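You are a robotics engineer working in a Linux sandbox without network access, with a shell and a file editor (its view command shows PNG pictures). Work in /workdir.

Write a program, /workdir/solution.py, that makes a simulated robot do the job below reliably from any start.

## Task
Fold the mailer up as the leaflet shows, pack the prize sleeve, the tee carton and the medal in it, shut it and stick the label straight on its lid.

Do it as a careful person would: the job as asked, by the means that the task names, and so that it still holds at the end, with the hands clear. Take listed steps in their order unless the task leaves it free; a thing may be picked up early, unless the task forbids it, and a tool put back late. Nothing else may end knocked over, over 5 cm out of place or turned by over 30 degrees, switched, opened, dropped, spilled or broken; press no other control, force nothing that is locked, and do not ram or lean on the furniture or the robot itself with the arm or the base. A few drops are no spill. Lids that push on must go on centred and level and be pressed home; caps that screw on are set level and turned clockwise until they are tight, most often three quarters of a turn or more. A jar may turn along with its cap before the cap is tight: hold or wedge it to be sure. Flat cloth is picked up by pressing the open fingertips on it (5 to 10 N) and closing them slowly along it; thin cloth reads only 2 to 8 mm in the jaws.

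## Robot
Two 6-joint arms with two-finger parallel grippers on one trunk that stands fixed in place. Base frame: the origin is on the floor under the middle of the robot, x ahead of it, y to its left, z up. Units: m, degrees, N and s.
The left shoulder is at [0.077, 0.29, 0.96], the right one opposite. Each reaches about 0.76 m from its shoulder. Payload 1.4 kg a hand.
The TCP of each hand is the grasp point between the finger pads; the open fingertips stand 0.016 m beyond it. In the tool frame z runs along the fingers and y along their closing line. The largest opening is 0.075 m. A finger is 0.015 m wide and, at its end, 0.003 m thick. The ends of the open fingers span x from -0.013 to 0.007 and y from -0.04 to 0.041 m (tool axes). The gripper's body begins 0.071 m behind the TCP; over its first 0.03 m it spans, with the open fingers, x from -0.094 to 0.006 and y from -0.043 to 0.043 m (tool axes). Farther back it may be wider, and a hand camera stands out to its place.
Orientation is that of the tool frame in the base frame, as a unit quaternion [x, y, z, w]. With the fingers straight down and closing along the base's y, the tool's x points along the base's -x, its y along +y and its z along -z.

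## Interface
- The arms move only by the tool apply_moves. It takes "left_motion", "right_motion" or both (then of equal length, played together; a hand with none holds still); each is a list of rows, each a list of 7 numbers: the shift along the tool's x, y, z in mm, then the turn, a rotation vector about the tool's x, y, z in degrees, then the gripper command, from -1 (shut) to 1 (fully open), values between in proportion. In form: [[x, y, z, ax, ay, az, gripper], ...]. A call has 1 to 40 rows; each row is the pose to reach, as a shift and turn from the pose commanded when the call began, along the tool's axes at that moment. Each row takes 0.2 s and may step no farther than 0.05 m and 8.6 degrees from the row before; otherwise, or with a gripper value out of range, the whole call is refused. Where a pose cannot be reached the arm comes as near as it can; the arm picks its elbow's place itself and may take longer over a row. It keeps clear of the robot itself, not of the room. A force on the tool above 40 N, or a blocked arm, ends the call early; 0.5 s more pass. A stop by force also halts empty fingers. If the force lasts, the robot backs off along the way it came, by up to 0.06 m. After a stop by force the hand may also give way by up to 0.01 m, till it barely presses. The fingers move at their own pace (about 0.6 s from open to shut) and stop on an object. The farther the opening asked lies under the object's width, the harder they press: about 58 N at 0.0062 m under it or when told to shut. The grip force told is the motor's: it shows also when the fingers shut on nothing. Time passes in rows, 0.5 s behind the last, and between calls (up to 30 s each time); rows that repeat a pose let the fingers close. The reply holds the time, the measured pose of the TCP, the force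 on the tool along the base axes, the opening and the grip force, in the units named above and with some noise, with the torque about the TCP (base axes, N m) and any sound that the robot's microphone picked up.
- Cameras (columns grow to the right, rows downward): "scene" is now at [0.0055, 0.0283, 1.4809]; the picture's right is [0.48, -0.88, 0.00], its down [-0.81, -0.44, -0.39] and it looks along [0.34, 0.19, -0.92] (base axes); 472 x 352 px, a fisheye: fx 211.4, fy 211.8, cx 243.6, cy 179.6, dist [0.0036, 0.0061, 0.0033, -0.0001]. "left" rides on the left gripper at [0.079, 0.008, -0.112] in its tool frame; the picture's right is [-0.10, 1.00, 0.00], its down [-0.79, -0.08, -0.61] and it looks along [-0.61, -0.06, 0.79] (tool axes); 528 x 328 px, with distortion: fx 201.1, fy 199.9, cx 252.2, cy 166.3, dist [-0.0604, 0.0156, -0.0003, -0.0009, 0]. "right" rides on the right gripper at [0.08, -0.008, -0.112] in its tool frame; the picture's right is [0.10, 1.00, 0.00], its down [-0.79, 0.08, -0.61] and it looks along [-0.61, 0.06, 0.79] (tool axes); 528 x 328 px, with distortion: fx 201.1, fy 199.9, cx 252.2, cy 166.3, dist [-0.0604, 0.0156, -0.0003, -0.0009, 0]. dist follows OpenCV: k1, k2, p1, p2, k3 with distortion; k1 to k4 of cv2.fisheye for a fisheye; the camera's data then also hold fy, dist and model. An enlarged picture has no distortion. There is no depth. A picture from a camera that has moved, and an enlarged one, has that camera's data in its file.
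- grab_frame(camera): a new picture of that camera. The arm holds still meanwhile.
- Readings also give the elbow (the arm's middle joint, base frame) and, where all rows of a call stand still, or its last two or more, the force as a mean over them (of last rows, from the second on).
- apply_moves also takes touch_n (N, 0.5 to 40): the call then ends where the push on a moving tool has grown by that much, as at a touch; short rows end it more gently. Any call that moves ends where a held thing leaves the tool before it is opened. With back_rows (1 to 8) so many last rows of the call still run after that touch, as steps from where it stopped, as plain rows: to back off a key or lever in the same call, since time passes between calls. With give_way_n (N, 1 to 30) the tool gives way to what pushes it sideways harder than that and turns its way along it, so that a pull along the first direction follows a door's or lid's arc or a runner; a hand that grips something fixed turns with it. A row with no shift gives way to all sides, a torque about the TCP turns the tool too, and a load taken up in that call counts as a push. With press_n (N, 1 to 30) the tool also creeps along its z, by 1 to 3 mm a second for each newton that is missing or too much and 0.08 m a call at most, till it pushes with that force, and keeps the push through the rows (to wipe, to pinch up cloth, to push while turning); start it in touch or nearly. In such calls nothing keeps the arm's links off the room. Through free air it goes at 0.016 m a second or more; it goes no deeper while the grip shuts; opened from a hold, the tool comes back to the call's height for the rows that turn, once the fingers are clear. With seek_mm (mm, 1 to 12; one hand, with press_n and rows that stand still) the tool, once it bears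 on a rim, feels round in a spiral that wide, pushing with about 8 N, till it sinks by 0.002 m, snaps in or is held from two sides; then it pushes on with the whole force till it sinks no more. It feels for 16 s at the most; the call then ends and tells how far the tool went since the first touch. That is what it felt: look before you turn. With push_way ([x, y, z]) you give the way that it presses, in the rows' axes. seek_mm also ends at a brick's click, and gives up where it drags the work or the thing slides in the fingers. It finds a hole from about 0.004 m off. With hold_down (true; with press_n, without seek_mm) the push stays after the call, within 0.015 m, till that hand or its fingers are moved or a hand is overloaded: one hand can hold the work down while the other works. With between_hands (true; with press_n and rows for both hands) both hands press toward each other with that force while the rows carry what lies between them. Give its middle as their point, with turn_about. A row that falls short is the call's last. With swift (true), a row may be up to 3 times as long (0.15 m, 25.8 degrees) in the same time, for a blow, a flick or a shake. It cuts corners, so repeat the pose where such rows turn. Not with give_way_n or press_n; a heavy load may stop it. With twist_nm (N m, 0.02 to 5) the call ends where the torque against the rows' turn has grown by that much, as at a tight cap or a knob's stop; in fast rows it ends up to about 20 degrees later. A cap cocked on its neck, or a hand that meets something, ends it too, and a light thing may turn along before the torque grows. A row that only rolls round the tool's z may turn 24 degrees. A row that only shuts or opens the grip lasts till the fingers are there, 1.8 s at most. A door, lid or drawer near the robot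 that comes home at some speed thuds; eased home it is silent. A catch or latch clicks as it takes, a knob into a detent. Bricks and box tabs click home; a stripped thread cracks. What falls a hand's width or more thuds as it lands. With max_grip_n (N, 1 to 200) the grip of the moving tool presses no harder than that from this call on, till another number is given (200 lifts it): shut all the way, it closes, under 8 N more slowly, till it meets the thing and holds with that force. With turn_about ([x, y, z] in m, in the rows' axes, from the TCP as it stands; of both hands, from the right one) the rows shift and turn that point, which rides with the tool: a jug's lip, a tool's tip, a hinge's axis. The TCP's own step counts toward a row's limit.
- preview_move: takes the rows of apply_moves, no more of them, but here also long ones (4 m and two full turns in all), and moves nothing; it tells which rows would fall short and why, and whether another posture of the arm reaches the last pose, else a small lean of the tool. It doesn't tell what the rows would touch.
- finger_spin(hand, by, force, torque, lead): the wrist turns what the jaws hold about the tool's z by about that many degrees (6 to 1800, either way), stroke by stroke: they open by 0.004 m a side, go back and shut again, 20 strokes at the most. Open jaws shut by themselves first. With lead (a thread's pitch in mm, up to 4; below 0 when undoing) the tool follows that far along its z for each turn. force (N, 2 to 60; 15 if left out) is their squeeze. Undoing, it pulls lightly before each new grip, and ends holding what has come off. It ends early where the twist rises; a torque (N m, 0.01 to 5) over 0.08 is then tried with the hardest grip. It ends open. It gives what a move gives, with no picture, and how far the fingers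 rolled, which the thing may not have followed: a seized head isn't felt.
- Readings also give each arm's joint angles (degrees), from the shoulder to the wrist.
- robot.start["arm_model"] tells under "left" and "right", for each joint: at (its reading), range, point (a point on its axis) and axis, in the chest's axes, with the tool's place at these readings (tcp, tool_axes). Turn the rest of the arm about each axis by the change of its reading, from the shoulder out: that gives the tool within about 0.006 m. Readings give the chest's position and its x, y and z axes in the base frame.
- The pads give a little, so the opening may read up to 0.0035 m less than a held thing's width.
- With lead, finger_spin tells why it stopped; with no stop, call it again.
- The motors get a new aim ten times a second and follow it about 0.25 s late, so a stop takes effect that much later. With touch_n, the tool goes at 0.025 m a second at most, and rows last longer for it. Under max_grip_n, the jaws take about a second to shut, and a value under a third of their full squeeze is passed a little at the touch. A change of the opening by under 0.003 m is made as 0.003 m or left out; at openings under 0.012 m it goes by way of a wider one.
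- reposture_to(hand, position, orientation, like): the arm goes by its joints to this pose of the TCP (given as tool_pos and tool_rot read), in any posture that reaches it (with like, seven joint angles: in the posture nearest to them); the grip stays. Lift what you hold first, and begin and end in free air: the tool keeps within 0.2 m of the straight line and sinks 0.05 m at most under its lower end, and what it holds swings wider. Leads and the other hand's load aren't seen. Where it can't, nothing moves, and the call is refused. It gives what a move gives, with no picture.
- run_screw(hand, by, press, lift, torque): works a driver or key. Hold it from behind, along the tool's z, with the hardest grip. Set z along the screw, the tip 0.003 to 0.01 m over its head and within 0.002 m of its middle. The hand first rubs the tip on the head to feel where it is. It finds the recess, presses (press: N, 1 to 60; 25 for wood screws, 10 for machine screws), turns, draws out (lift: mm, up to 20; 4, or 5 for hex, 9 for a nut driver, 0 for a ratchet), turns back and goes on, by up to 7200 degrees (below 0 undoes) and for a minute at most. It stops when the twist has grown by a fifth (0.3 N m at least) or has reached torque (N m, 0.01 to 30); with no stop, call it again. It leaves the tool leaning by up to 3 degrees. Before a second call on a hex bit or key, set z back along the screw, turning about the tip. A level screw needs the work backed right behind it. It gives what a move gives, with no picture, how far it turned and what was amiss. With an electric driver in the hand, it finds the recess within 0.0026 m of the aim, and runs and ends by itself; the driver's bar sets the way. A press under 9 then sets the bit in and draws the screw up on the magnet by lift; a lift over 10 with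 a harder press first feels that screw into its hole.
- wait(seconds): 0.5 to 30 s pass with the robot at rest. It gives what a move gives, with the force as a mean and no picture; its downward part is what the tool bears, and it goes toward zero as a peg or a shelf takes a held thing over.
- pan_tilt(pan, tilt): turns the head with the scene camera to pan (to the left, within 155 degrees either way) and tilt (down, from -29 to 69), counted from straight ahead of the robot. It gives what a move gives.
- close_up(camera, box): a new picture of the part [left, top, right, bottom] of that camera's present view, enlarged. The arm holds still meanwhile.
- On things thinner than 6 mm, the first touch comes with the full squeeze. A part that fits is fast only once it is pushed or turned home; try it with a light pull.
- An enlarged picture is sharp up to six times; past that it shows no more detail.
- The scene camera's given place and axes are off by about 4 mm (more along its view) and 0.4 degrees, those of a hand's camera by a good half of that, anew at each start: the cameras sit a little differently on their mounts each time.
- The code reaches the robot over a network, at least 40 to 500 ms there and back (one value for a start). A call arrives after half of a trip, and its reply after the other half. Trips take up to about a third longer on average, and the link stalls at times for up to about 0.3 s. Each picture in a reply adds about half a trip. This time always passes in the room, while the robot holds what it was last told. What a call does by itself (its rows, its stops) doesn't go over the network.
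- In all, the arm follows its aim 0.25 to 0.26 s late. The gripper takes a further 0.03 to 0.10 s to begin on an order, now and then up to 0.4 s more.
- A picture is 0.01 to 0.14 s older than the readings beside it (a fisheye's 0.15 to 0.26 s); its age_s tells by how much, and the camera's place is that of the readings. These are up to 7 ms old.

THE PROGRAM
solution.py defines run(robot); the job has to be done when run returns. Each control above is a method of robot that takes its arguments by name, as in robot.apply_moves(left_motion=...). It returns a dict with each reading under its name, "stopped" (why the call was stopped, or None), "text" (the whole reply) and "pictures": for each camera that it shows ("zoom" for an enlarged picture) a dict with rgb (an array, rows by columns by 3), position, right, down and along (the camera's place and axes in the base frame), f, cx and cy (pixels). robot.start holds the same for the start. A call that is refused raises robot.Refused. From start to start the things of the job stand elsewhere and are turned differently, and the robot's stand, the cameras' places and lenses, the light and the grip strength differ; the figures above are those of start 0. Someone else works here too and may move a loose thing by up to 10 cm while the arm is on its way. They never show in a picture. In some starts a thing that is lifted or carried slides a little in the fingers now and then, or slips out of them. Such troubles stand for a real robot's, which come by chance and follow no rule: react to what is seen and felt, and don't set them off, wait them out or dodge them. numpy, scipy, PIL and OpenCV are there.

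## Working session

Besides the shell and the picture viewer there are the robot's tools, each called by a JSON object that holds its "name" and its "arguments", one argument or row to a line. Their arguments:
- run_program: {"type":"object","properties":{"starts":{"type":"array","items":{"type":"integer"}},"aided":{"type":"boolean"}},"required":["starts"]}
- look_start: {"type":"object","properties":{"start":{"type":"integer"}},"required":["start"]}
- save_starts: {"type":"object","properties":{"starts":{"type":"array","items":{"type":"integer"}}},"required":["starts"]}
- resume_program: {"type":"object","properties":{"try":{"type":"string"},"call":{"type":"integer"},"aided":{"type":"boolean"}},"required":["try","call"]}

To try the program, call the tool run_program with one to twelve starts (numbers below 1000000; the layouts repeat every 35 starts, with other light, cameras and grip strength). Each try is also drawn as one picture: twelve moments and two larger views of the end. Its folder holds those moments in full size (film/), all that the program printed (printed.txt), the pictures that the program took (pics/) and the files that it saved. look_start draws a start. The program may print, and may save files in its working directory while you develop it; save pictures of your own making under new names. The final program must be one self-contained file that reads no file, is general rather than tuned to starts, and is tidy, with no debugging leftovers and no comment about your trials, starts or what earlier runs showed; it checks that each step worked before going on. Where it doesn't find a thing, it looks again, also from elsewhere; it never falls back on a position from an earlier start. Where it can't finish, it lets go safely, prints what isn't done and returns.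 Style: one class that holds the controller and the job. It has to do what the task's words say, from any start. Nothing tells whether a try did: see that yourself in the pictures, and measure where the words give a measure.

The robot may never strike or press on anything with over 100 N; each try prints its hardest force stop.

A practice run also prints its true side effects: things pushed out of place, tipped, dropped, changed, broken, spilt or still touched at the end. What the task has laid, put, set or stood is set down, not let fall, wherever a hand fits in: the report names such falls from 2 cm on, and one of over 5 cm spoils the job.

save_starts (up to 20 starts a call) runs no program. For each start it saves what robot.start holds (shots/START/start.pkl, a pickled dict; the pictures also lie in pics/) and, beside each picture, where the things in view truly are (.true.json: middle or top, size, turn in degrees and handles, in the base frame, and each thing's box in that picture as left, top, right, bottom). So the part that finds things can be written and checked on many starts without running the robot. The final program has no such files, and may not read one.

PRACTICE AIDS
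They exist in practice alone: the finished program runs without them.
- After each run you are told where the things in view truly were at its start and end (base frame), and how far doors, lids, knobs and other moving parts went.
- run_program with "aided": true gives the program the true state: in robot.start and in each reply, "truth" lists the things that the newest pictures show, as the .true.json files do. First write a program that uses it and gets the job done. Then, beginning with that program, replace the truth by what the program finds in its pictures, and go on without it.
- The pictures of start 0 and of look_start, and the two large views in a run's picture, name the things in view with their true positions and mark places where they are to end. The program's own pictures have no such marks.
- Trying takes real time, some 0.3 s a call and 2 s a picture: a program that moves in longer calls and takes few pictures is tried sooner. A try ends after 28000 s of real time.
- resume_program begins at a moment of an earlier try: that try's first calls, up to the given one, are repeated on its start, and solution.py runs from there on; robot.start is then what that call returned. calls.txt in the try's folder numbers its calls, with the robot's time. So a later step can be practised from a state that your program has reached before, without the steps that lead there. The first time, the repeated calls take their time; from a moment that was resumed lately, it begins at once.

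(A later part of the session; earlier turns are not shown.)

{"name": "resume_program", "arguments": {
  "try": "074_start12",
  "call": 288,
  "aided": true
}}

```text
start 12: the program ran to its end; ended at 715 s after 8 calls; force stops 0; side effects: pz box is still touched; pz box right back ear is still touched; pz box left side is still touched; pz box left inner is still touched; picture: runs/081_start12/film.png
truly, at the start (base frame, m): mailer middle [0.384, 0.056, 0.741], turned -91.0 degrees; prize sleeve middle [0.609, 0.286, 0.761], turned -170.0 degrees; mailer inside top [0.388, 0.056, 0.743], turned -91.0 degrees; tee carton middle [0.455, 0.383, 0.749], turned 111.0 degrees; medal middle [0.355, -0.209, 0.749], turned -172.0 degrees; label middle [0.602, -0.17, 0.804], turned -97.0 degrees; mailer right front ear middle [0.307, -0.044, 0.741], turned to -0.0 degrees (shut 90.0, open 0.0); mailer right outer wall middle [0.383, -0.056, 0.741], turned to -0.0 degrees (shut 90.0, open 0.0); mailer right wall top middle [0.383, -0.088, 0.741], turned to -0.0 degrees (shut 90.0, open 0.0); mailer front wall middle [0.307, 0.057, 0.741], turned to 0.0 degrees (shut 90.0, open 0.0); mailer right inner wall middle [0.382, -0.119, 0.741], turned to -0.0 degrees (shut 90.0, open 0.0); mailer right back ear middle [0.459, -0.046, 0.741], turned to 0.0 degrees (shut 90.0, open 0.0); mailer left front ear middle [0.309, 0.158, 0.741], turned to -0.0 degrees (shut 90.0, open 0.0); mailer back wall middle [0.462, 0.055, 0.741], turned to -0.0 degrees (shut 90.0, open 0.0); mailer left outer wall middle [0.385, 0.168, 0.741], turned to -0.0 degrees (shut 90.0, open 0.0); mailer right lid wing middle [0.537, -0.038, 0.741], turned to 0.0 degrees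 (shut 90.0, open 0.0)
truly, at the end (base frame, m): mailer middle [0.395, 0.036, 0.742], turned -85.0 degrees; prize sleeve middle [0.6, 0.401, 0.761], turned -180.0 degrees; mailer inside top [0.399, 0.037, 0.743], turned -85.0 degrees; tee carton middle [0.377, 0.439, 0.749], turned 150.0 degrees; medal middle [0.343, -0.306, 0.749], turned -150.0 degrees; label middle [0.602, -0.17, 0.804], turned -97.0 degrees; mailer left front ear middle [0.359, 0.114, 0.769], turned to 89.3 degrees (shut 90.0, open 0.0); mailer left inner wall middle [0.389, 0.102, 0.773], turned to 57.4 degrees (shut 90.0, open 0.0); mailer right back ear middle [0.43, -0.044, 0.769], turned to 79.8 degrees (shut 90.0, open 0.0); mailer left outer wall middle [0.387, 0.12, 0.77], turned to 88.8 degrees (shut 90.0, open 0.0); mailer right front ear middle [0.373, -0.047, 0.769], turned to 85.1 degrees (shut 90.0, open 0.0); mailer left wall top middle [0.388, 0.117, 0.798], turned to 98.0 degrees (shut 90.0, open 0.0); mailer left back ear middle [0.416, 0.119, 0.769], turned to 89.3 degrees (shut 90.0, open 0.0); mailer right outer wall middle [0.404, -0.075, 0.742], turned to 0.6 degrees (shut 90.0, open 0.0); mailer right lid wing middle [0.452, -0.051, 0.846], turned to 0.8 degrees (shut 90.0, open 0.0); mailer right wall top middle [0.407, -0.107, 0.742], turned to -0.1 degrees (shut 90.0, open 0.0)
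truly, parts that move: mailer right front ear turns from 90 (shut) to 0 (open) degrees: -0 at the start, -0 to 85.1 on the way, 85.1 at the end; mailer right outer wall turns from 90 (shut) to 0 (open) degrees: -0 at the start, -0 to 0.6 on the way, 0.6 at the end; mailer right wall top turns from 90 (shut) to 0 (open) degrees: -0 at the start, -0.1 to -0 on the way, -0.1 at the end; mailer front wall turns from 90 (shut) to 0 (open) degrees: 0 at the start, 0 to 88 on the way, 88 at the end; mailer right inner wall turns from 90 (shut) to 0 (open) degrees: -0 at the start, -0 to 0.1 on the way, 0.1 at the end; mailer right back ear turns from 90 (shut) to 0 (open) degrees: 0 at the start, 0 to 80.9 on the way, 79.8 at the end; mailer left front ear turns from 90 (shut) to 0 (open) degrees: -0 at the start, -0 to 90 on the way, 89.3 at the end; mailer back wall turns from 90 (shut) to 0 (open) degrees: -0 at the start, -0 to 89.3 on the way, 89.3 at the end
```

```bash
cd /workdir; dev/lg 081_start12 0 | sed -E 's/ R[a-z]+=[-0-9]+//g'; sed -E 's/ +/ /g' runs/081_start12/moves.txt | cut -c1-170 | tail -2
```

```text
290 watch [390.4 40. -84.8] m0.91 err [-3.6 4. -0.8] F=87 B=90 Lo=26 Li=12 Lfe=87 Lbe=82 Lw=-5
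294 peek r off [ 3.6 -4. 0.8] Lo=90 Lt=29 Li=30 Lfe=90 Lbe=90 Lw=-6
296 peek o off [ 4.6 -4. -0.2] Lo=89 Lt=98 Li=57 Lfe=89 Lbe=89
293 move l tip [76.6 -6.5 68.7] lag [-1.9 -6.1 3.8] w 36.0 F [-1. 0. 3.] r tip [83.8 19.3 31.2] lag [-2.4 0.4 -2. ] w 1.9 F [-0. 2. 10.]
295 move l tip [ 68. -11. 6.5] lag [-6.4 -2.3 -3.6] w 33.4 F [-1. 1. 1.] r tip [83.9 19.3 31.2] lag [-2.4 0.3 -2.1] w 1.9 F [-1. 0. 10.]
```

```bash
cd /workdir; wc src/*.py; cat src/a_base.py src/c_poses.py
```

```text
  290  1995 13060 src/a_base.py
  176  1347  9881 src/b_vision.py
  213  1623 10644 src/c_poses.py
  209  1438 12426 src/d_control.py
   55   451  3536 src/e_calib.py
   77   459  4293 src/f_look.py
   99   698  6018 src/g_plan.py
  175  1234 10629 src/h_hands.py
  330  1709 17117 src/i_steps.py
   22   249  1834 src/x2.py
   17   155  1274 src/x3.py
    3     9    98 src/x4.py
    9    36   387 src/x5.py
   89   731  6780 src/z_dev.py
 1764 12134 97977 total
"""Fold up the mailer, pack the three prizes, shut the lid and stick the label on it.

Lengths are in mm and angles in degrees; world axes are the base's, with z counted from the table top.
A place is (x, y, yaw) on the table. Hand poses are given in the frame of a place as the right hand needs
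them, and are mirrored in x for the left hand.
"""
import re
from collections import namedtuple
from contextlib import suppress
from functools import partial
from itertools import product

import cv2
import numpy as np
from scipy.ndimage import binary_fill_holes, distance_transform_edt, map_coordinates
from scipy.optimize import lsq_linear
from scipy.spatial import cKDTree
from scipy.spatial.transform import Rotation

HANDS = ('left', 'right')
SIDE = {'left': -1, 'right': 1}
OTHER = {'left': 'right', 'right': 'left'}
X, Y, Z = np.eye(3)
TABLE = 740 * Z
MIDDLE = 480 * X  # of the arms' working range


# ---------------------------------------------------------------- geometry

def sin(angle):
    return np.sin(np.radians(angle))


def cos(angle):
    return np.cos(np.radians(angle))


def atan(y, x):
    return np.degrees(np.arctan2(y, x))


def norm(vectors):
    return np.linalg.norm(vectors, axis=-1)


def wrap(angle, period=360):
    return (angle + period / 2) % period - period / 2


def turn(axis, angle):
    """Rotation matrix about a unit axis; an array of angles gives a stack of them."""
    skew = np.array([[0, -axis[2], axis[1]], [axis[2], 0, -axis[0]], [-axis[1], axis[0], 0]])
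    angle = np.asarray(angle)[..., None, None]
    return np.eye(3) + sin(angle) * skew + (1 - cos(angle)) * (skew @ skew)


def matrix_of(vector):
    return Rotation.from_rotvec(np.radians(vector)).as_matrix()


def vector_of(matrix):
    return np.degrees(Rotation.from_matrix(matrix).as_rotvec())


def to_world(place, points):
    place = np.asarray(place, float)
    return (turn(Z, place[..., 2]) @ np.asarray(points)[..., None])[..., 0] + place * (1, 1, 0)


def to_local(place, points):
    return (np.asarray(points) - (place[0], place[1], 0)) @ turn(Z, place[2])


def through(keys, step):
    """Values that lead from the first key through the others, no more than a step apart."""
    keys = np.array(keys, float)
    return [value for a, b in zip(keys, keys[1:]) for value in np.linspace(a, b, int(np.max(abs(b - a)) / step) + 2)[1:]]


# ---------------------------------------------------------------- the arms

JOINT_RANGE = np.array([[-148, -88, 20, -88, 2, -118], [173, 118, 162, 88, 178, 118]])
STIFFNESS = np.radians([80, 80, 80, 10, 10, 10]) * 1000  # N mm a degree
LINK_WEIGHTS = 9.81 * np.array([1.2, 0.9, 0.45, 0.4, 0.7])
WRIST, CAMERA_MOUNT = np.array([(-44, 0, -166.3), (80, 0, -112)])  # in tool axes
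STAND = (156, 100)  # x and z of the upper front edge of the robot's stand
ARM_GUARD = np.array([20, 25, 35, 35, 55, 70, 73, 73])  # radii round arm_points that the robot keeps off the other arm's
ARM_ERRORS = 15  # the entries of the error model that concern the fingers; the rest concern the camera
ERROR_MEAN = np.r_[[0] * 6, 0.08, 0.12, 0.6, 1.1, [0] * 11]
ERROR_SPREAD = np.r_[[2] * 6, 0.06, 0.08, 0.6, 0.8, 7, 7, 4, 0.4, 0.8, [3] * 3, [0.3] * 3]


def forward(hand, q):
    """TCP, tool axes, and a point on and the direction of each joint's axis."""
    s = SIDE[hand]
    pivots = np.array([(60, 220), (80, 220), (80, 484), (325, 544), (399, 544), (399, 544), (565.3, 500)])
    pivots = np.insert(pivots, 1, -300 * s, axis=1)
    axes, tool = np.array([Z * s, Y, Y, Y, -Z * s, X * s]), turn(Y, 90)
    for i, angle in enumerate(q - np.array([0, 0, 90, 0, 90, 0])):
        rot = turn(axes[i], angle)
        pivots[i:], axes[i:], tool = (pivots[i:] - pivots[i]) @ rot.T + pivots[i], axes[i:] @ rot.T, rot @ tool
    return pivots[6], tool, pivots[:6], axes


def inverse(hand, tcp, tool):
    """Joint angles for a tool pose, or a stack of them; a pose too far off gives an elbow out of range."""
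    s, upper, fore = SIDE[hand], 264, np.hypot(245, 60)
    wrist = tcp + tool @ WRIST - (60, -300 * s, 220)
    azimuth = atan(wrist[..., 1], wrist[..., 0])
    local = turn(Z, -azimuth) @ tool
    yaw = np.degrees(np.arcsin(np.clip(local[..., 1, 2], -1, 1)))
    pitch = atan(-local[..., 2, 2], local[..., 0, 2])
    out, up = norm(wrist[..., :2]) - 20 - 74 * cos(pitch), wrist[..., 2] + 74 * sin(pitch)
    stretch = (out ** 2 + up ** 2 - upper ** 2 - fore ** 2) / (2 * upper * fore)
    bend = np.degrees(np.arccos(np.clip(stretch, -1, 1))) - 100 * np.maximum(stretch - 1, 0)
    shoulder = atan(out, up) - atan(fore * sin(bend), upper + fore * cos(bend))
    elbow = bend + atan(60, 245)
    rest = turn(Z, -yaw) @ turn(Y, -pitch) @ local
    return np.stack([s * azimuth, shoulder, elbow, wrap(pitch - shoulder - elbow + 90), 90 - s * yaw,
                     s * atan(rest[..., 2, 1], rest[..., 1, 1])], -1)


def reach_margin(hand, tcp, tool):
    """Degrees left to the nearest joint limit, or the like for the room between the hand and the robot's stand."""
    q = inverse(hand, tcp, tool)
    margin = np.minimum(q - JOINT_RANGE[0], JOINT_RANGE[1] - q).min(-1)
    for centre, radius in ((WRIST, 52), (WRIST + 90 * Z, 63), (CAMERA_MOUNT, 30), (0 * Z, 30)):
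        beyond = (tcp + tool @ centre)[..., ::2] - STAND
        margin = np.minimum(margin, (norm(np.maximum(beyond, 0)) - radius) / 3)
    return margin


def nearest_joints(hand, tcp, tool, tip):
    """Joint angles within their ranges; at a limit the tool leans, but its tip keeps its place."""
    q, limits = inverse(hand, tcp, tool), JOINT_RANGE + [[1], [-1]]
    for _ in range(4 * (q != np.clip(q, *limits)).any()):
        q = np.clip(q, *limits)
        at, rot, pivots, axes = forward(hand, q)
        slopes = np.c_[np.radians(np.cross(axes, at + rot @ tip - pivots)), axes / 3].T
        q += lsq_linear(slopes, np.r_[tcp - at + (tool - rot) @ tip, vector_of(tool @ rot.T) / 3], np.clip(limits - q, -9, 9)).x
    return q


def arm_points(hand, tcp, tool):
    """Points from the middle of the upper arm to the wrist."""
    q, wrist = inverse(hand, tcp, tool), tcp + tool @ WRIST
    links = np.stack([turn(Z, SIDE[hand] * q[..., 0]) @ turn(Y, q[..., 1:last].sum(-1) - crank) @ Z
                      for last, crank in ((2, 0), (3, atan(60, 245)), (4, 0))], -2)
    lengths = [(130, 252, 74), (65, 252, 74), (0, 252, 74), (0, 160, 74), (0, 70, 74), (0, 0, 74), (0, 0, 37), (0, 0, 0)]
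    return wrist[..., None, :] - lengths @ links


def error_basis(hand, q):
    """True less read tool pose (shift, turn) for a unit of each joint offset, sag, base and camera error."""
    tcp, tool, pivots, axes = forward(hand, q)

    def twist(axis, point):
        return np.r_[np.radians(np.cross(axis, tcp - point)), axis]

    centres = np.vstack([(pivots[1:4] + pivots[2:5]) / 2, pivots[4] + np.outer([10, 70], tool[:, 2])])
    joints = [twist(axis, pivot) for axis, pivot in zip(axes, pivots)]
    sag = [joints[i] * (LINK_WEIGHTS[i - 1:] @ np.cross(Z, centres[i - 1:] - pivots[i]) @ axes[i]) / 1000
           for i in range(1, 5)]
    base = [*np.eye(6)[:3], twist(X, pivots[1]), twist(Y, pivots[1])]
    camera = [np.r_[axis, 0, 0, 0] for axis in tool.T] + [twist(axis, tcp + tool @ CAMERA_MOUNT) for axis in tool.T]
    return np.array(joints + sag + base + camera).T


def hand_spheres(width):
    """Centres (tool axes) and radii of balls that make up a hand."""
    fingers = [(x, s * (width / 2 + r / 2), 16 - back, r) for s in (-1, 1)
               for back, r in ((5, 7), (20, 9), (40, 13), (64, 18)) for x in (7 - r / 2, r / 2 - 13 - 0.7 * back)]
    body = [(x, y, -90, 26) for x in (-74, -44, -14) for y in (-22, 22)] + [(-44, 0, z, 40) for z in (-130, -166, -200)]
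    balls = np.array(fingers + body + [(18, 0, -126, 15), (44, 0, -126, 15), (84, 0, -118, 30)])
    return balls[:, :3], balls[:, 3]


# ---------------------------------------------------------------- the things

CARD = 2.7
EAR = [(80, 52), (88, 54.5), (124, 55.5), (124, 88), (99.5, 102.5), (80, 104)]
FLAP = [(66.5, 200.6), (66.5, 228), (64.5, 238), (59.5, 245), (52, 250), (43, 251.5)]
FRONT = [(0, -96), (7, -98.5), (10.5, -106), (80, -106), (80, -104), (80, -52), (80, -49)]
BACK = [(80, 49), (80, 52), (80, 104), (80, 106.3), (72, 106.3)]
LID = [(72, 106.3), (72, 108), (72, 194), (72, 200.6), (66.5, 200.6)]


def both_halves(half):
    return half + [(-x, y) for x, y in half[::-1] if x]


# name: parent, a point on the crease, outline in the flat blank; those from 'outer' on are there twice
PANELS = {
    'floor': (None, None, both_halves([(83.3, -49), (83.3, 49)])),
    'front': ('floor', -49 * Y, both_halves(FRONT)),
    'back': ('floor', 49 * Y, both_halves(BACK)),
    'lid': ('back', 106.3 * Y, both_halves(LID)),
    'flap': ('lid', 200.6 * Y, both_halves(FLAP)),
    'outer': ('floor', 83.3 * X, [(83.3, -50.3), (140.3, -50.3), (140.3, 50.3), (83.3, 50.3)]),
    'top': ('outer', 140.3 * X, [(140.3, -46.3), (147.2, -46.3), (147.2, 46.3), (140.3, 46.3)]),
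    'inner': ('top', 147.2 * X, [(147.2, -46.3), (201, -43.3), (201, 43.3), (147.2, 46.3)]),
    'front ear': ('front', 80 * X, [(x, -y) for x, y in EAR[::-1]]),
    'back ear': ('back', 80 * X, EAR),
    'wing': ('lid', 72 * X, [(72, 108), (90, 115), (103, 126), (119, 148), (119, 177), (72, 194)]),
}
MIDDLE_PANELS = list(PANELS)[:5]
SIZES = {'sleeve': (43, 88, 43), 'tee carton': (40, 76, 18), 'medal': (50, 50, 18), 'block': (84, 104, 64),
         'open box': (245, 125, 205), 'shut box': (170, 102, 60)}
PRIZES = ('sleeve', 'tee carton', 'medal')
LABEL = np.array([(28, -36, 0), (28, 36, 0), (-28, 36, 0), (-28, -36, 0)])
LABEL_GRIP = -23 * Y
BLOCK_BEHIND_LABEL = 15 * Y  # the block's size includes the label's free end


def crease(panel, hand):
    """Name of a panel's fold angle on that hand's side."""
    return panel if panel in MIDDLE_PANELS else f'{hand} {panel}'


def panel_frame(panel, folds):
    """Rotation and shift that take a panel from the flat blank to where these fold angles put it."""
    parent, hinge, _ = PANELS[panel]
    if parent is None:
        return np.eye(3), CARD / 2 * Z
    rot, shift = panel_frame(parent, folds)
    own = turn(np.array([hinge[1], -hinge[0], 0]) / norm(hinge), folds.get(panel, 0))
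    return rot @ own, shift + rot @ (hinge - own @ hinge)


def chain(panel):
    """The panels that lead from the floor to this one."""
    return chain(PANELS[panel][0]) + [panel] if PANELS[panel][0] else []


def folded(panel, angles):
    """A panel's frame for the last fold angles of its chain; those before them lie flat."""
    return panel_frame(panel, dict(zip(chain(panel)[::-1], np.atleast_1d(angles)[::-1])))


def panel_faces(panel):
    """The two printed faces of a flat panel and the faces of its cut edges, all wound anticlockwise."""
    outline = np.insert(np.array(PANELS[panel][2], float), 2, 0, axis=1)
    hinges = [hinge for name, (parent, hinge, _) in PANELS.items() if parent and panel in (name, parent)]
    up = CARD / 2 * Z
    faces = [(outline + up, 1), (outline[::-1] - up, 1)]
    for a, b in zip(outline, np.roll(outline, -1, 0)):
        if not any(np.allclose(abs(np.array([a, b]) @ hinge), hinge @ hinge) for hinge in hinges):
            faces.append((np.array([a - up, b - up, b + up, a + up]), 0))
    return faces


FACES = {panel: panel_faces(panel) for panel in PANELS}


def mailer_solids(place, folds):
    """Each panel's faces (corners, whether printed) in the world."""
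    solids = []
    for hand in HANDS:
        own = {panel: folds.get(crease(panel, hand), 0) for panel in PANELS}
        axes = turn(Z, place[2]) * (SIDE[hand], 1, 1)
        for panel in PANELS:
            if hand == 'right' or panel not in MIDDLE_PANELS:
                rot, shift = panel_frame(panel, own)
                rot, shift = (axes @ rot).T, axes @ shift + (place[0], place[1], 0)
                solids.append([(face[::SIDE[hand]] @ rot + shift, printed) for face, printed in FACES[panel]])
    return solids


def thing_solids(name, place, base=0, slope=0):
    """A prize's faces, or the label's, which may slope down from where it is held."""
    if name == 'label':
        corners = (LABEL - LABEL_GRIP) @ turn(X, slope) + LABEL_GRIP + (base or SIZES['block'][2]) * Z
        return [[(to_world(place, corners), 1)]]
    width, length, height = SIZES[name]
    low = to_world(place, [(x * width / 2, y * length / 2, base) for x, y in both_halves([(1, -1), (1, 1)])])
    high = low + height * Z
    return [[(high, 1)] + [(np.array([low[i - 1], low[i], high[i], high[i - 1]]), 1) for i in range(4)]]


def outline_points(solids, pitch=12):
    """Points along the rim of each solid's first face, and along a rim half that size."""
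    rims = [np.array(through([*solid[0][0], solid[0][0][0]], pitch)) for solid in solids]
    return np.vstack(rims + [(rim[::2] + rim.mean(0)) / 2 for rim in rims])


def cuboid_distance(place, size, points):
    beyond = abs(to_local(place, points)) - (size[0] / 2, size[1] / 2, size[2])
    return norm(np.maximum(beyond, 0)) + np.minimum(beyond.max(-1), 0)


# ---------------------------------------------------------------- hand poses

TIP = (0, 0, 16)
GENTLE, FIRM = 10, 200  # N that the jaws may press with
# The tool's point `tip` lies `at` a spot and pushes there with `force`.
Pose = namedtuple('Pose', 'at rot width tip force', defaults=(TIP, (0, 0, 0)))
# Fingers astride a panel: where they end and which way they point in the flat blank, and the face of the tool's y.
Grip = namedtuple('Grip', 'panel point heading side')
# A panel's rim is pinched up off the table at one grip, with these forces, and then taken by another at these angles.
Rim = namedtuple('Rim', 'pinch press squeeze grip angles')
# A part of the work: the mailer's folds, each working hand's key poses, and the ways the other hand may hold it.
Station = namedtuple('Station', 'folds work holds', defaults=([],))


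def down(newtons):
    return -newtons * Z


def finger(side, width, x=0):
    """The end of one finger, in tool axes."""
    return x, side * width / 2, 16


def facing(camera, ahead=0, across=0):
    """Fingers down with the camera toward an azimuth, then their tips swung across the box and ahead."""
    return turn(X, ahead) @ turn(Y, across) @ turn(Z, camera) @ turn(X, 180)


def shifted(pose, by=(0, 0, 0), back=0, **changes):
    """The pose moved by an offset and drawn back along its fingers, without its push."""
    return pose._replace(**{'at': np.add(pose.at, by) - back * pose.rot[:, 2], 'force': down(0), **changes})


def placed(hand, pose, place):
    """TCP, tool axes, opening, pushing point (tool axes) and force in the world; place may be a stack."""
    place, flip = np.asarray(place, float), np.array([1, SIDE[hand], 1])
    axes = turn(Z, place[..., 2]) * (SIDE[hand], 1, 1)
    tool, tip = axes @ pose.rot * flip, pose.tip * flip
    return place * (1, 1, 0) + axes @ pose.at - tool @ tip, tool, pose.width, tip, axes @ pose.force


def along(pose_at, keys, step):
    """Poses of a family whose parameters go through the keys."""
    return [pose_at(*values) for values in [keys[0], *through(keys, step)]]


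def astride(grip, angles, push=0):
    rot, shift = folded(grip.panel, angles)
    ahead, across = turn(Z, grip.heading) @ X, grip.side * Z
    return Pose(rot @ (*grip.point, 0) + shift, rot @ np.transpose([np.cross(across, ahead), across, ahead]), 0, TIP, down(push))


def bending(grip, keys, push=0):
    """Poses that hold a panel while its fold angles go through the keys."""
    return [astride(grip, angles, push) for angles in through(keys, 6.5)]


def outward(rim):
    hinge = PANELS[rim.grip.panel][1]
    return hinge / norm(hinge)


def pinching(rim, tilt=0, width=75, push=0):
    """The inner finger on the panel and the outer one beyond its rim, the hand tilted about the inner one."""
    at = (*rim.pinch.point, 0) - 75 * outward(rim)
    return Pose(at, astride(rim.pinch, 88 + tilt).rot, width, finger(rim.pinch.side, width), down(push))


def scooping(rim):
    """Poses that slip one finger along the table under a lifted rim."""
    point = np.array([*rim.grip.point, 0])
    depth = ((*rim.pinch.point, 0) - point) @ outward(rim)
    keys = [(depth + 15, 60, 45, 0), (depth + 8, 12, 35, 0), (depth + 3, 3, 35, 1), (0, 3, 35, 1)]
    return [Pose(point + out * outward(rim) + up * Z, astride(rim.grip, angle).rot, 40, finger(-rim.grip.side, 40), down(push))
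            for out, up, angle, push in keys]


def lifting(rim):
    return [pinching(rim), pinching(rim, 30), *scooping(rim)]


def straddling(lean):
    """One finger inside a side wall and one outside."""
    return turn(Y, lean) @ facing(-90, 28)


def behind_side(outer, top, inner, reach, lean, width, push):
    """One finger behind the inner panel and one behind the outer, as they rise."""
    rot, shift = folded('inner', (outer, top, inner))
    at = PANELS['inner'][1] + (reach, -4, -np.interp(outer + top + inner, (120, 200), (5, 1.5)))
    return Pose(rot @ at + shift, straddling(lean), width, finger(1, width), rot @ Z * push)


def raising(outer=30, top=0, inner=15):
    """Poses that stand a side wall up from these angles and tip its inner panel over."""
    keys = np.array([(min(outer - 8, 20), 1, 15, 33, 45, 36, 0), (32, 1, 15, 33, 45, 42, 0), (60, 3, 16, 32, 35, 46, 1.2),
                     (88, 8, 20, 30, 30, 40, 1.8), (90, 20, 24, 24, 32, 38, 2.4), (90, 36, 26, 15, 32, 36, 3.3)])
    curl = top + inner
    keys[:, 1:3] = np.maximum(keys[:, 1:3], (min(curl - 15, 60), min(curl - 60, 30)))
    keys[:, 3] = np.minimum(keys[:, 3], np.interp(curl, (30, 65), (33, 16)))
    return along(behind_side, keys, 4)


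def over_side(x, z, lean, inward, push):
    """The outer finger keeps the wall upright while the inner one rolls the panel down into the box."""
    width = (np.interp(z, (40, 70), (87, 97)) - x) / cos(lean)
    return Pose((x, -4, z), straddling(lean), width, finger(1, width), (-inward, 0, -push))


def behind_wing(angle, push=0, width=None):
    """One finger on the wing's outer face, the other behind the upright lid."""
    width = width or 24 + 38 * sin(max(angle, 90))
    lid = 50 - 2.8 * max(cos(angle), 0) * push + np.interp(angle, (60, 120), (3, 0))  # it yields to the push
    swing = turn(Z, -angle)
    return Pose(swing @ (38, 1.4, 0) + (72, lid, 108), facing(0, 0, 45), width, finger(1, width, -13), swing @ Y * -push)


def on_flap(lid, flap, reach, ahead, width, flap_moment, lid_moment, push):
    """One finger on the flap's outer face, bending both creases by moments in N cm; the other behind the lid."""
    rot, shift = folded('flap', (90.8, lid, flap))
    lever = rot @ (0, reach, -1.4)
    at = rot @ PANELS['flap'][1] + shift + lever + 18 * X
    levers = np.cross(X, [lever, at - (0, 49, 58.7)])[:, 1:] / 10
    force = np.r_[0, np.linalg.solve(levers, (flap_moment, lid_moment))] + down(push)
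    return Pose(at, facing(0, ahead, 40), width, finger(1, width, 7), force)


def tucking(lid, flap):
    """Poses that curl the flap under the lid from these angles on, and lower it behind the front wall."""
    keys = [(14, 62, 33, 8, 52, 6, 11, 0), (17, 88, 32, 0, 48, 11, 15, 0), (17, 97, 32, 0, 35, 12, 15, 0),
            (21, 125, 32, 0, 25, 10, 20, 0), (33, 135, 33, 10, 23, 6, 25, 0), (52, 135, 34, 26, 25, 0, 0, 4.5),
            (72, 128, 36, 42, 32, 0, 0, 5.5)]
    ahead = [key for key in keys if key[0] > lid - 25 and key[1] > min(flap + 5, 120)]
    return along(on_flap, [(lid, flap, 33, 15 + lid / 5, 56, 0, 0, 0)] + ahead, 4)


def on_lid(at, ahead, width, push):
    """The hind finger on top of the lid."""
    return Pose(at, facing(0, ahead, 40), width, finger(-1, width, 7), down(push))


def on_prize(name, lean=30):
    return Pose((27 if name == 'sleeve' else 8) * Z, facing(-90, lean), 0)


def packing(name, hand):
    """Poses that take a prize from beside the box, in front of the wing, to its seat."""
    pose, (x, y, z) = on_prize(name), SEATS[name] * np.array([SIDE[hand], 1, 1])
    return [shifted(pose, by) for by in [(215, -25, 35), (150, -25, 76), (x, -25, 76), (x, y, 72), (x, y, z)]]


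def on_label(tilt, across, y=-23, z=0):
    """The jaws on the label's free end, in the label's frame."""
    return Pose((0, y, SIZES['block'][2] + 1 + z), facing(0, tilt, across), 0)


ROBOT = (0, 0, -90)
PARKED = Pose((450, 225, 220), facing(-90), 75)
SEATS = {'sleeve': (-30, 8, CARD), 'tee carton': (26, 7, CARD), 'medal': (24, 7, CARD + 18)}
LABEL_SEAT = np.array([20, 0, 60])

FRONT_RIM = Rim(Grip('front', (35, -111), 105, -1), 20, 15, Grip('front', (-32, -81), 112, -1), 35)
EAR_RIM = Rim(Grip('back ear', (129, 72), 170, 1), 15, 9, Grip('back ear', (104, 74), 188, 1), 40)
SIDE_RIM = Rim(Grip('inner', (206, -22), 160, 1), 18, 13, Grip('inner', (180, -15), 165, 1), (0, 8, 27))
HANDLE = Grip('back ear', (110, 78.5), 218, 1)
BACK_EAR = Grip('back ear', (113, 76), 215, 1)
FRONT_EAR = Grip('front ear', (109, -82), 83, 1)
FLAP_END = Grip('flap', (25, 228.6), 225, 1)

BACK_WALL_KEYS = [(50, 65), (85, 25), (105, 0), (146, 0)]
SIDE_KEYS = [SIDE_RIM.angles, (30, 15, 25), (60, 12, 20), (80, 10, 15), (38, 6, 16)]
HOLD_FRONT = astride(Grip('front', (44, -85), 120, -1), 88)
HOLD_BACK = Grip('back ear', (108, 81), 226, 1)
HOLD_SIDE = Pose((80, -27, 42), facing(-90, 30), 0)
HOLD_FLAT = [[Pose((x, 0, 0), facing(*way), 0)] for x in (135, 165, 120)
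             for way in [(0, 0, 30), (-45, 20, 25), (-90, 30, 15), (-90, 10, 10)]]
HOLD_LABEL = Pose((0, 22, 57), facing(0, 0, 40), 0, (7, 0, 16), down(7))

ROLL_SIDE = along(over_side, [(67, 72, 34, 2, 3), (66, 60, 30, 2, 7), (65, 46, 20, 1.5, 8), (58, 30, 8, 1, 6), (53, 10, -1, 1, 3)], 3.5)
PULL_SIDE = [Pose((86, -4, 9), straddling(-1), width, finger(-1, width), down(1)) for width in (28, 22, 16, 10)]
LATCH_SIDE = [Pose((75.5, -4, 9), straddling(-lean), 0, finger(1, (9 + 38 * sin(lean)) / cos(lean)), (1, 0, -8))
              for lean in range(4, 19, 2)]
PUSH_WING = [behind_wing(angle, np.interp(angle, (-20, 10, 100, 130), (0, 2.5, 2.5, 2))) for angle in through([-42, 130], 8)]
SQUEEZE_WING = [behind_wing(132, 1, 36)] + [behind_wing(angle, 0, CARD + 38 * sin(angle)) for angle in through([132, 167], 8)]
LEAVE_WING = [behind_wing(140, 0, 36), behind_wing(120), behind_wing(90), behind_wing(60), shifted(behind_wing(60), (60, 0, 30))]


def stations():
    def held(grip, *keys):
        return [astride(grip, angles) for angles in [keys[0], *through(keys, 42)]]

    walls = {'front': 88, 'back': 85}
    tray = dict(walls, **{f'{hand} {panel}': 90 for hand in HANDS for panel in chain('inner')})
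    handle = lifting(EAR_RIM) + held(EAR_RIM.grip, 40, 110) + held(HANDLE, (0, 65), (35, 65))
    ears = held(BACK_EAR, (76, 2), (76, 138)) + held(FRONT_EAR, (86, 2), (86, 145))
    ears.append(shifted(ears[0], back=32))
    side = lifting(SIDE_RIM) + held(SIDE_RIM.grip, *SIDE_KEYS) + raising()[::6] + ROLL_SIDE[-1:]
    flap = held(FLAP_END, (88, 0, 0), (88, -7, 85)) + [shifted(astride(FLAP_END, (88, 0, 55)), back=75)]
    last = {hand: packing('sleeve', hand) + [HOLD_SIDE] + PUSH_WING[::7] for hand in HANDS}
    last['right'] += flap + tucking(0, 50)[::-8]
    return {
        'front': Station({}, {'left': lifting(FRONT_RIM) + held(FRONT_RIM.grip, 35, 150)}, HOLD_FLAT),
        'ear': Station({'front': 88}, {'left': handle}, HOLD_FLAT),
        'back': Station({'front': 88, 'back': 40}, {'left': held(HANDLE, *BACK_WALL_KEYS, (83, 0))}),
        **{f'{hand} ears': Station(walls, {hand: ears}, HOLD_FLAT) for hand in HANDS},
        **{f'{hand} side': Station(walls, {hand: side}, [[HOLD_FRONT, astride(HOLD_BACK, (85, 82))]]) for hand in HANDS},
        'packing': Station(tray, last),
    }


STATIONS = stations()
```

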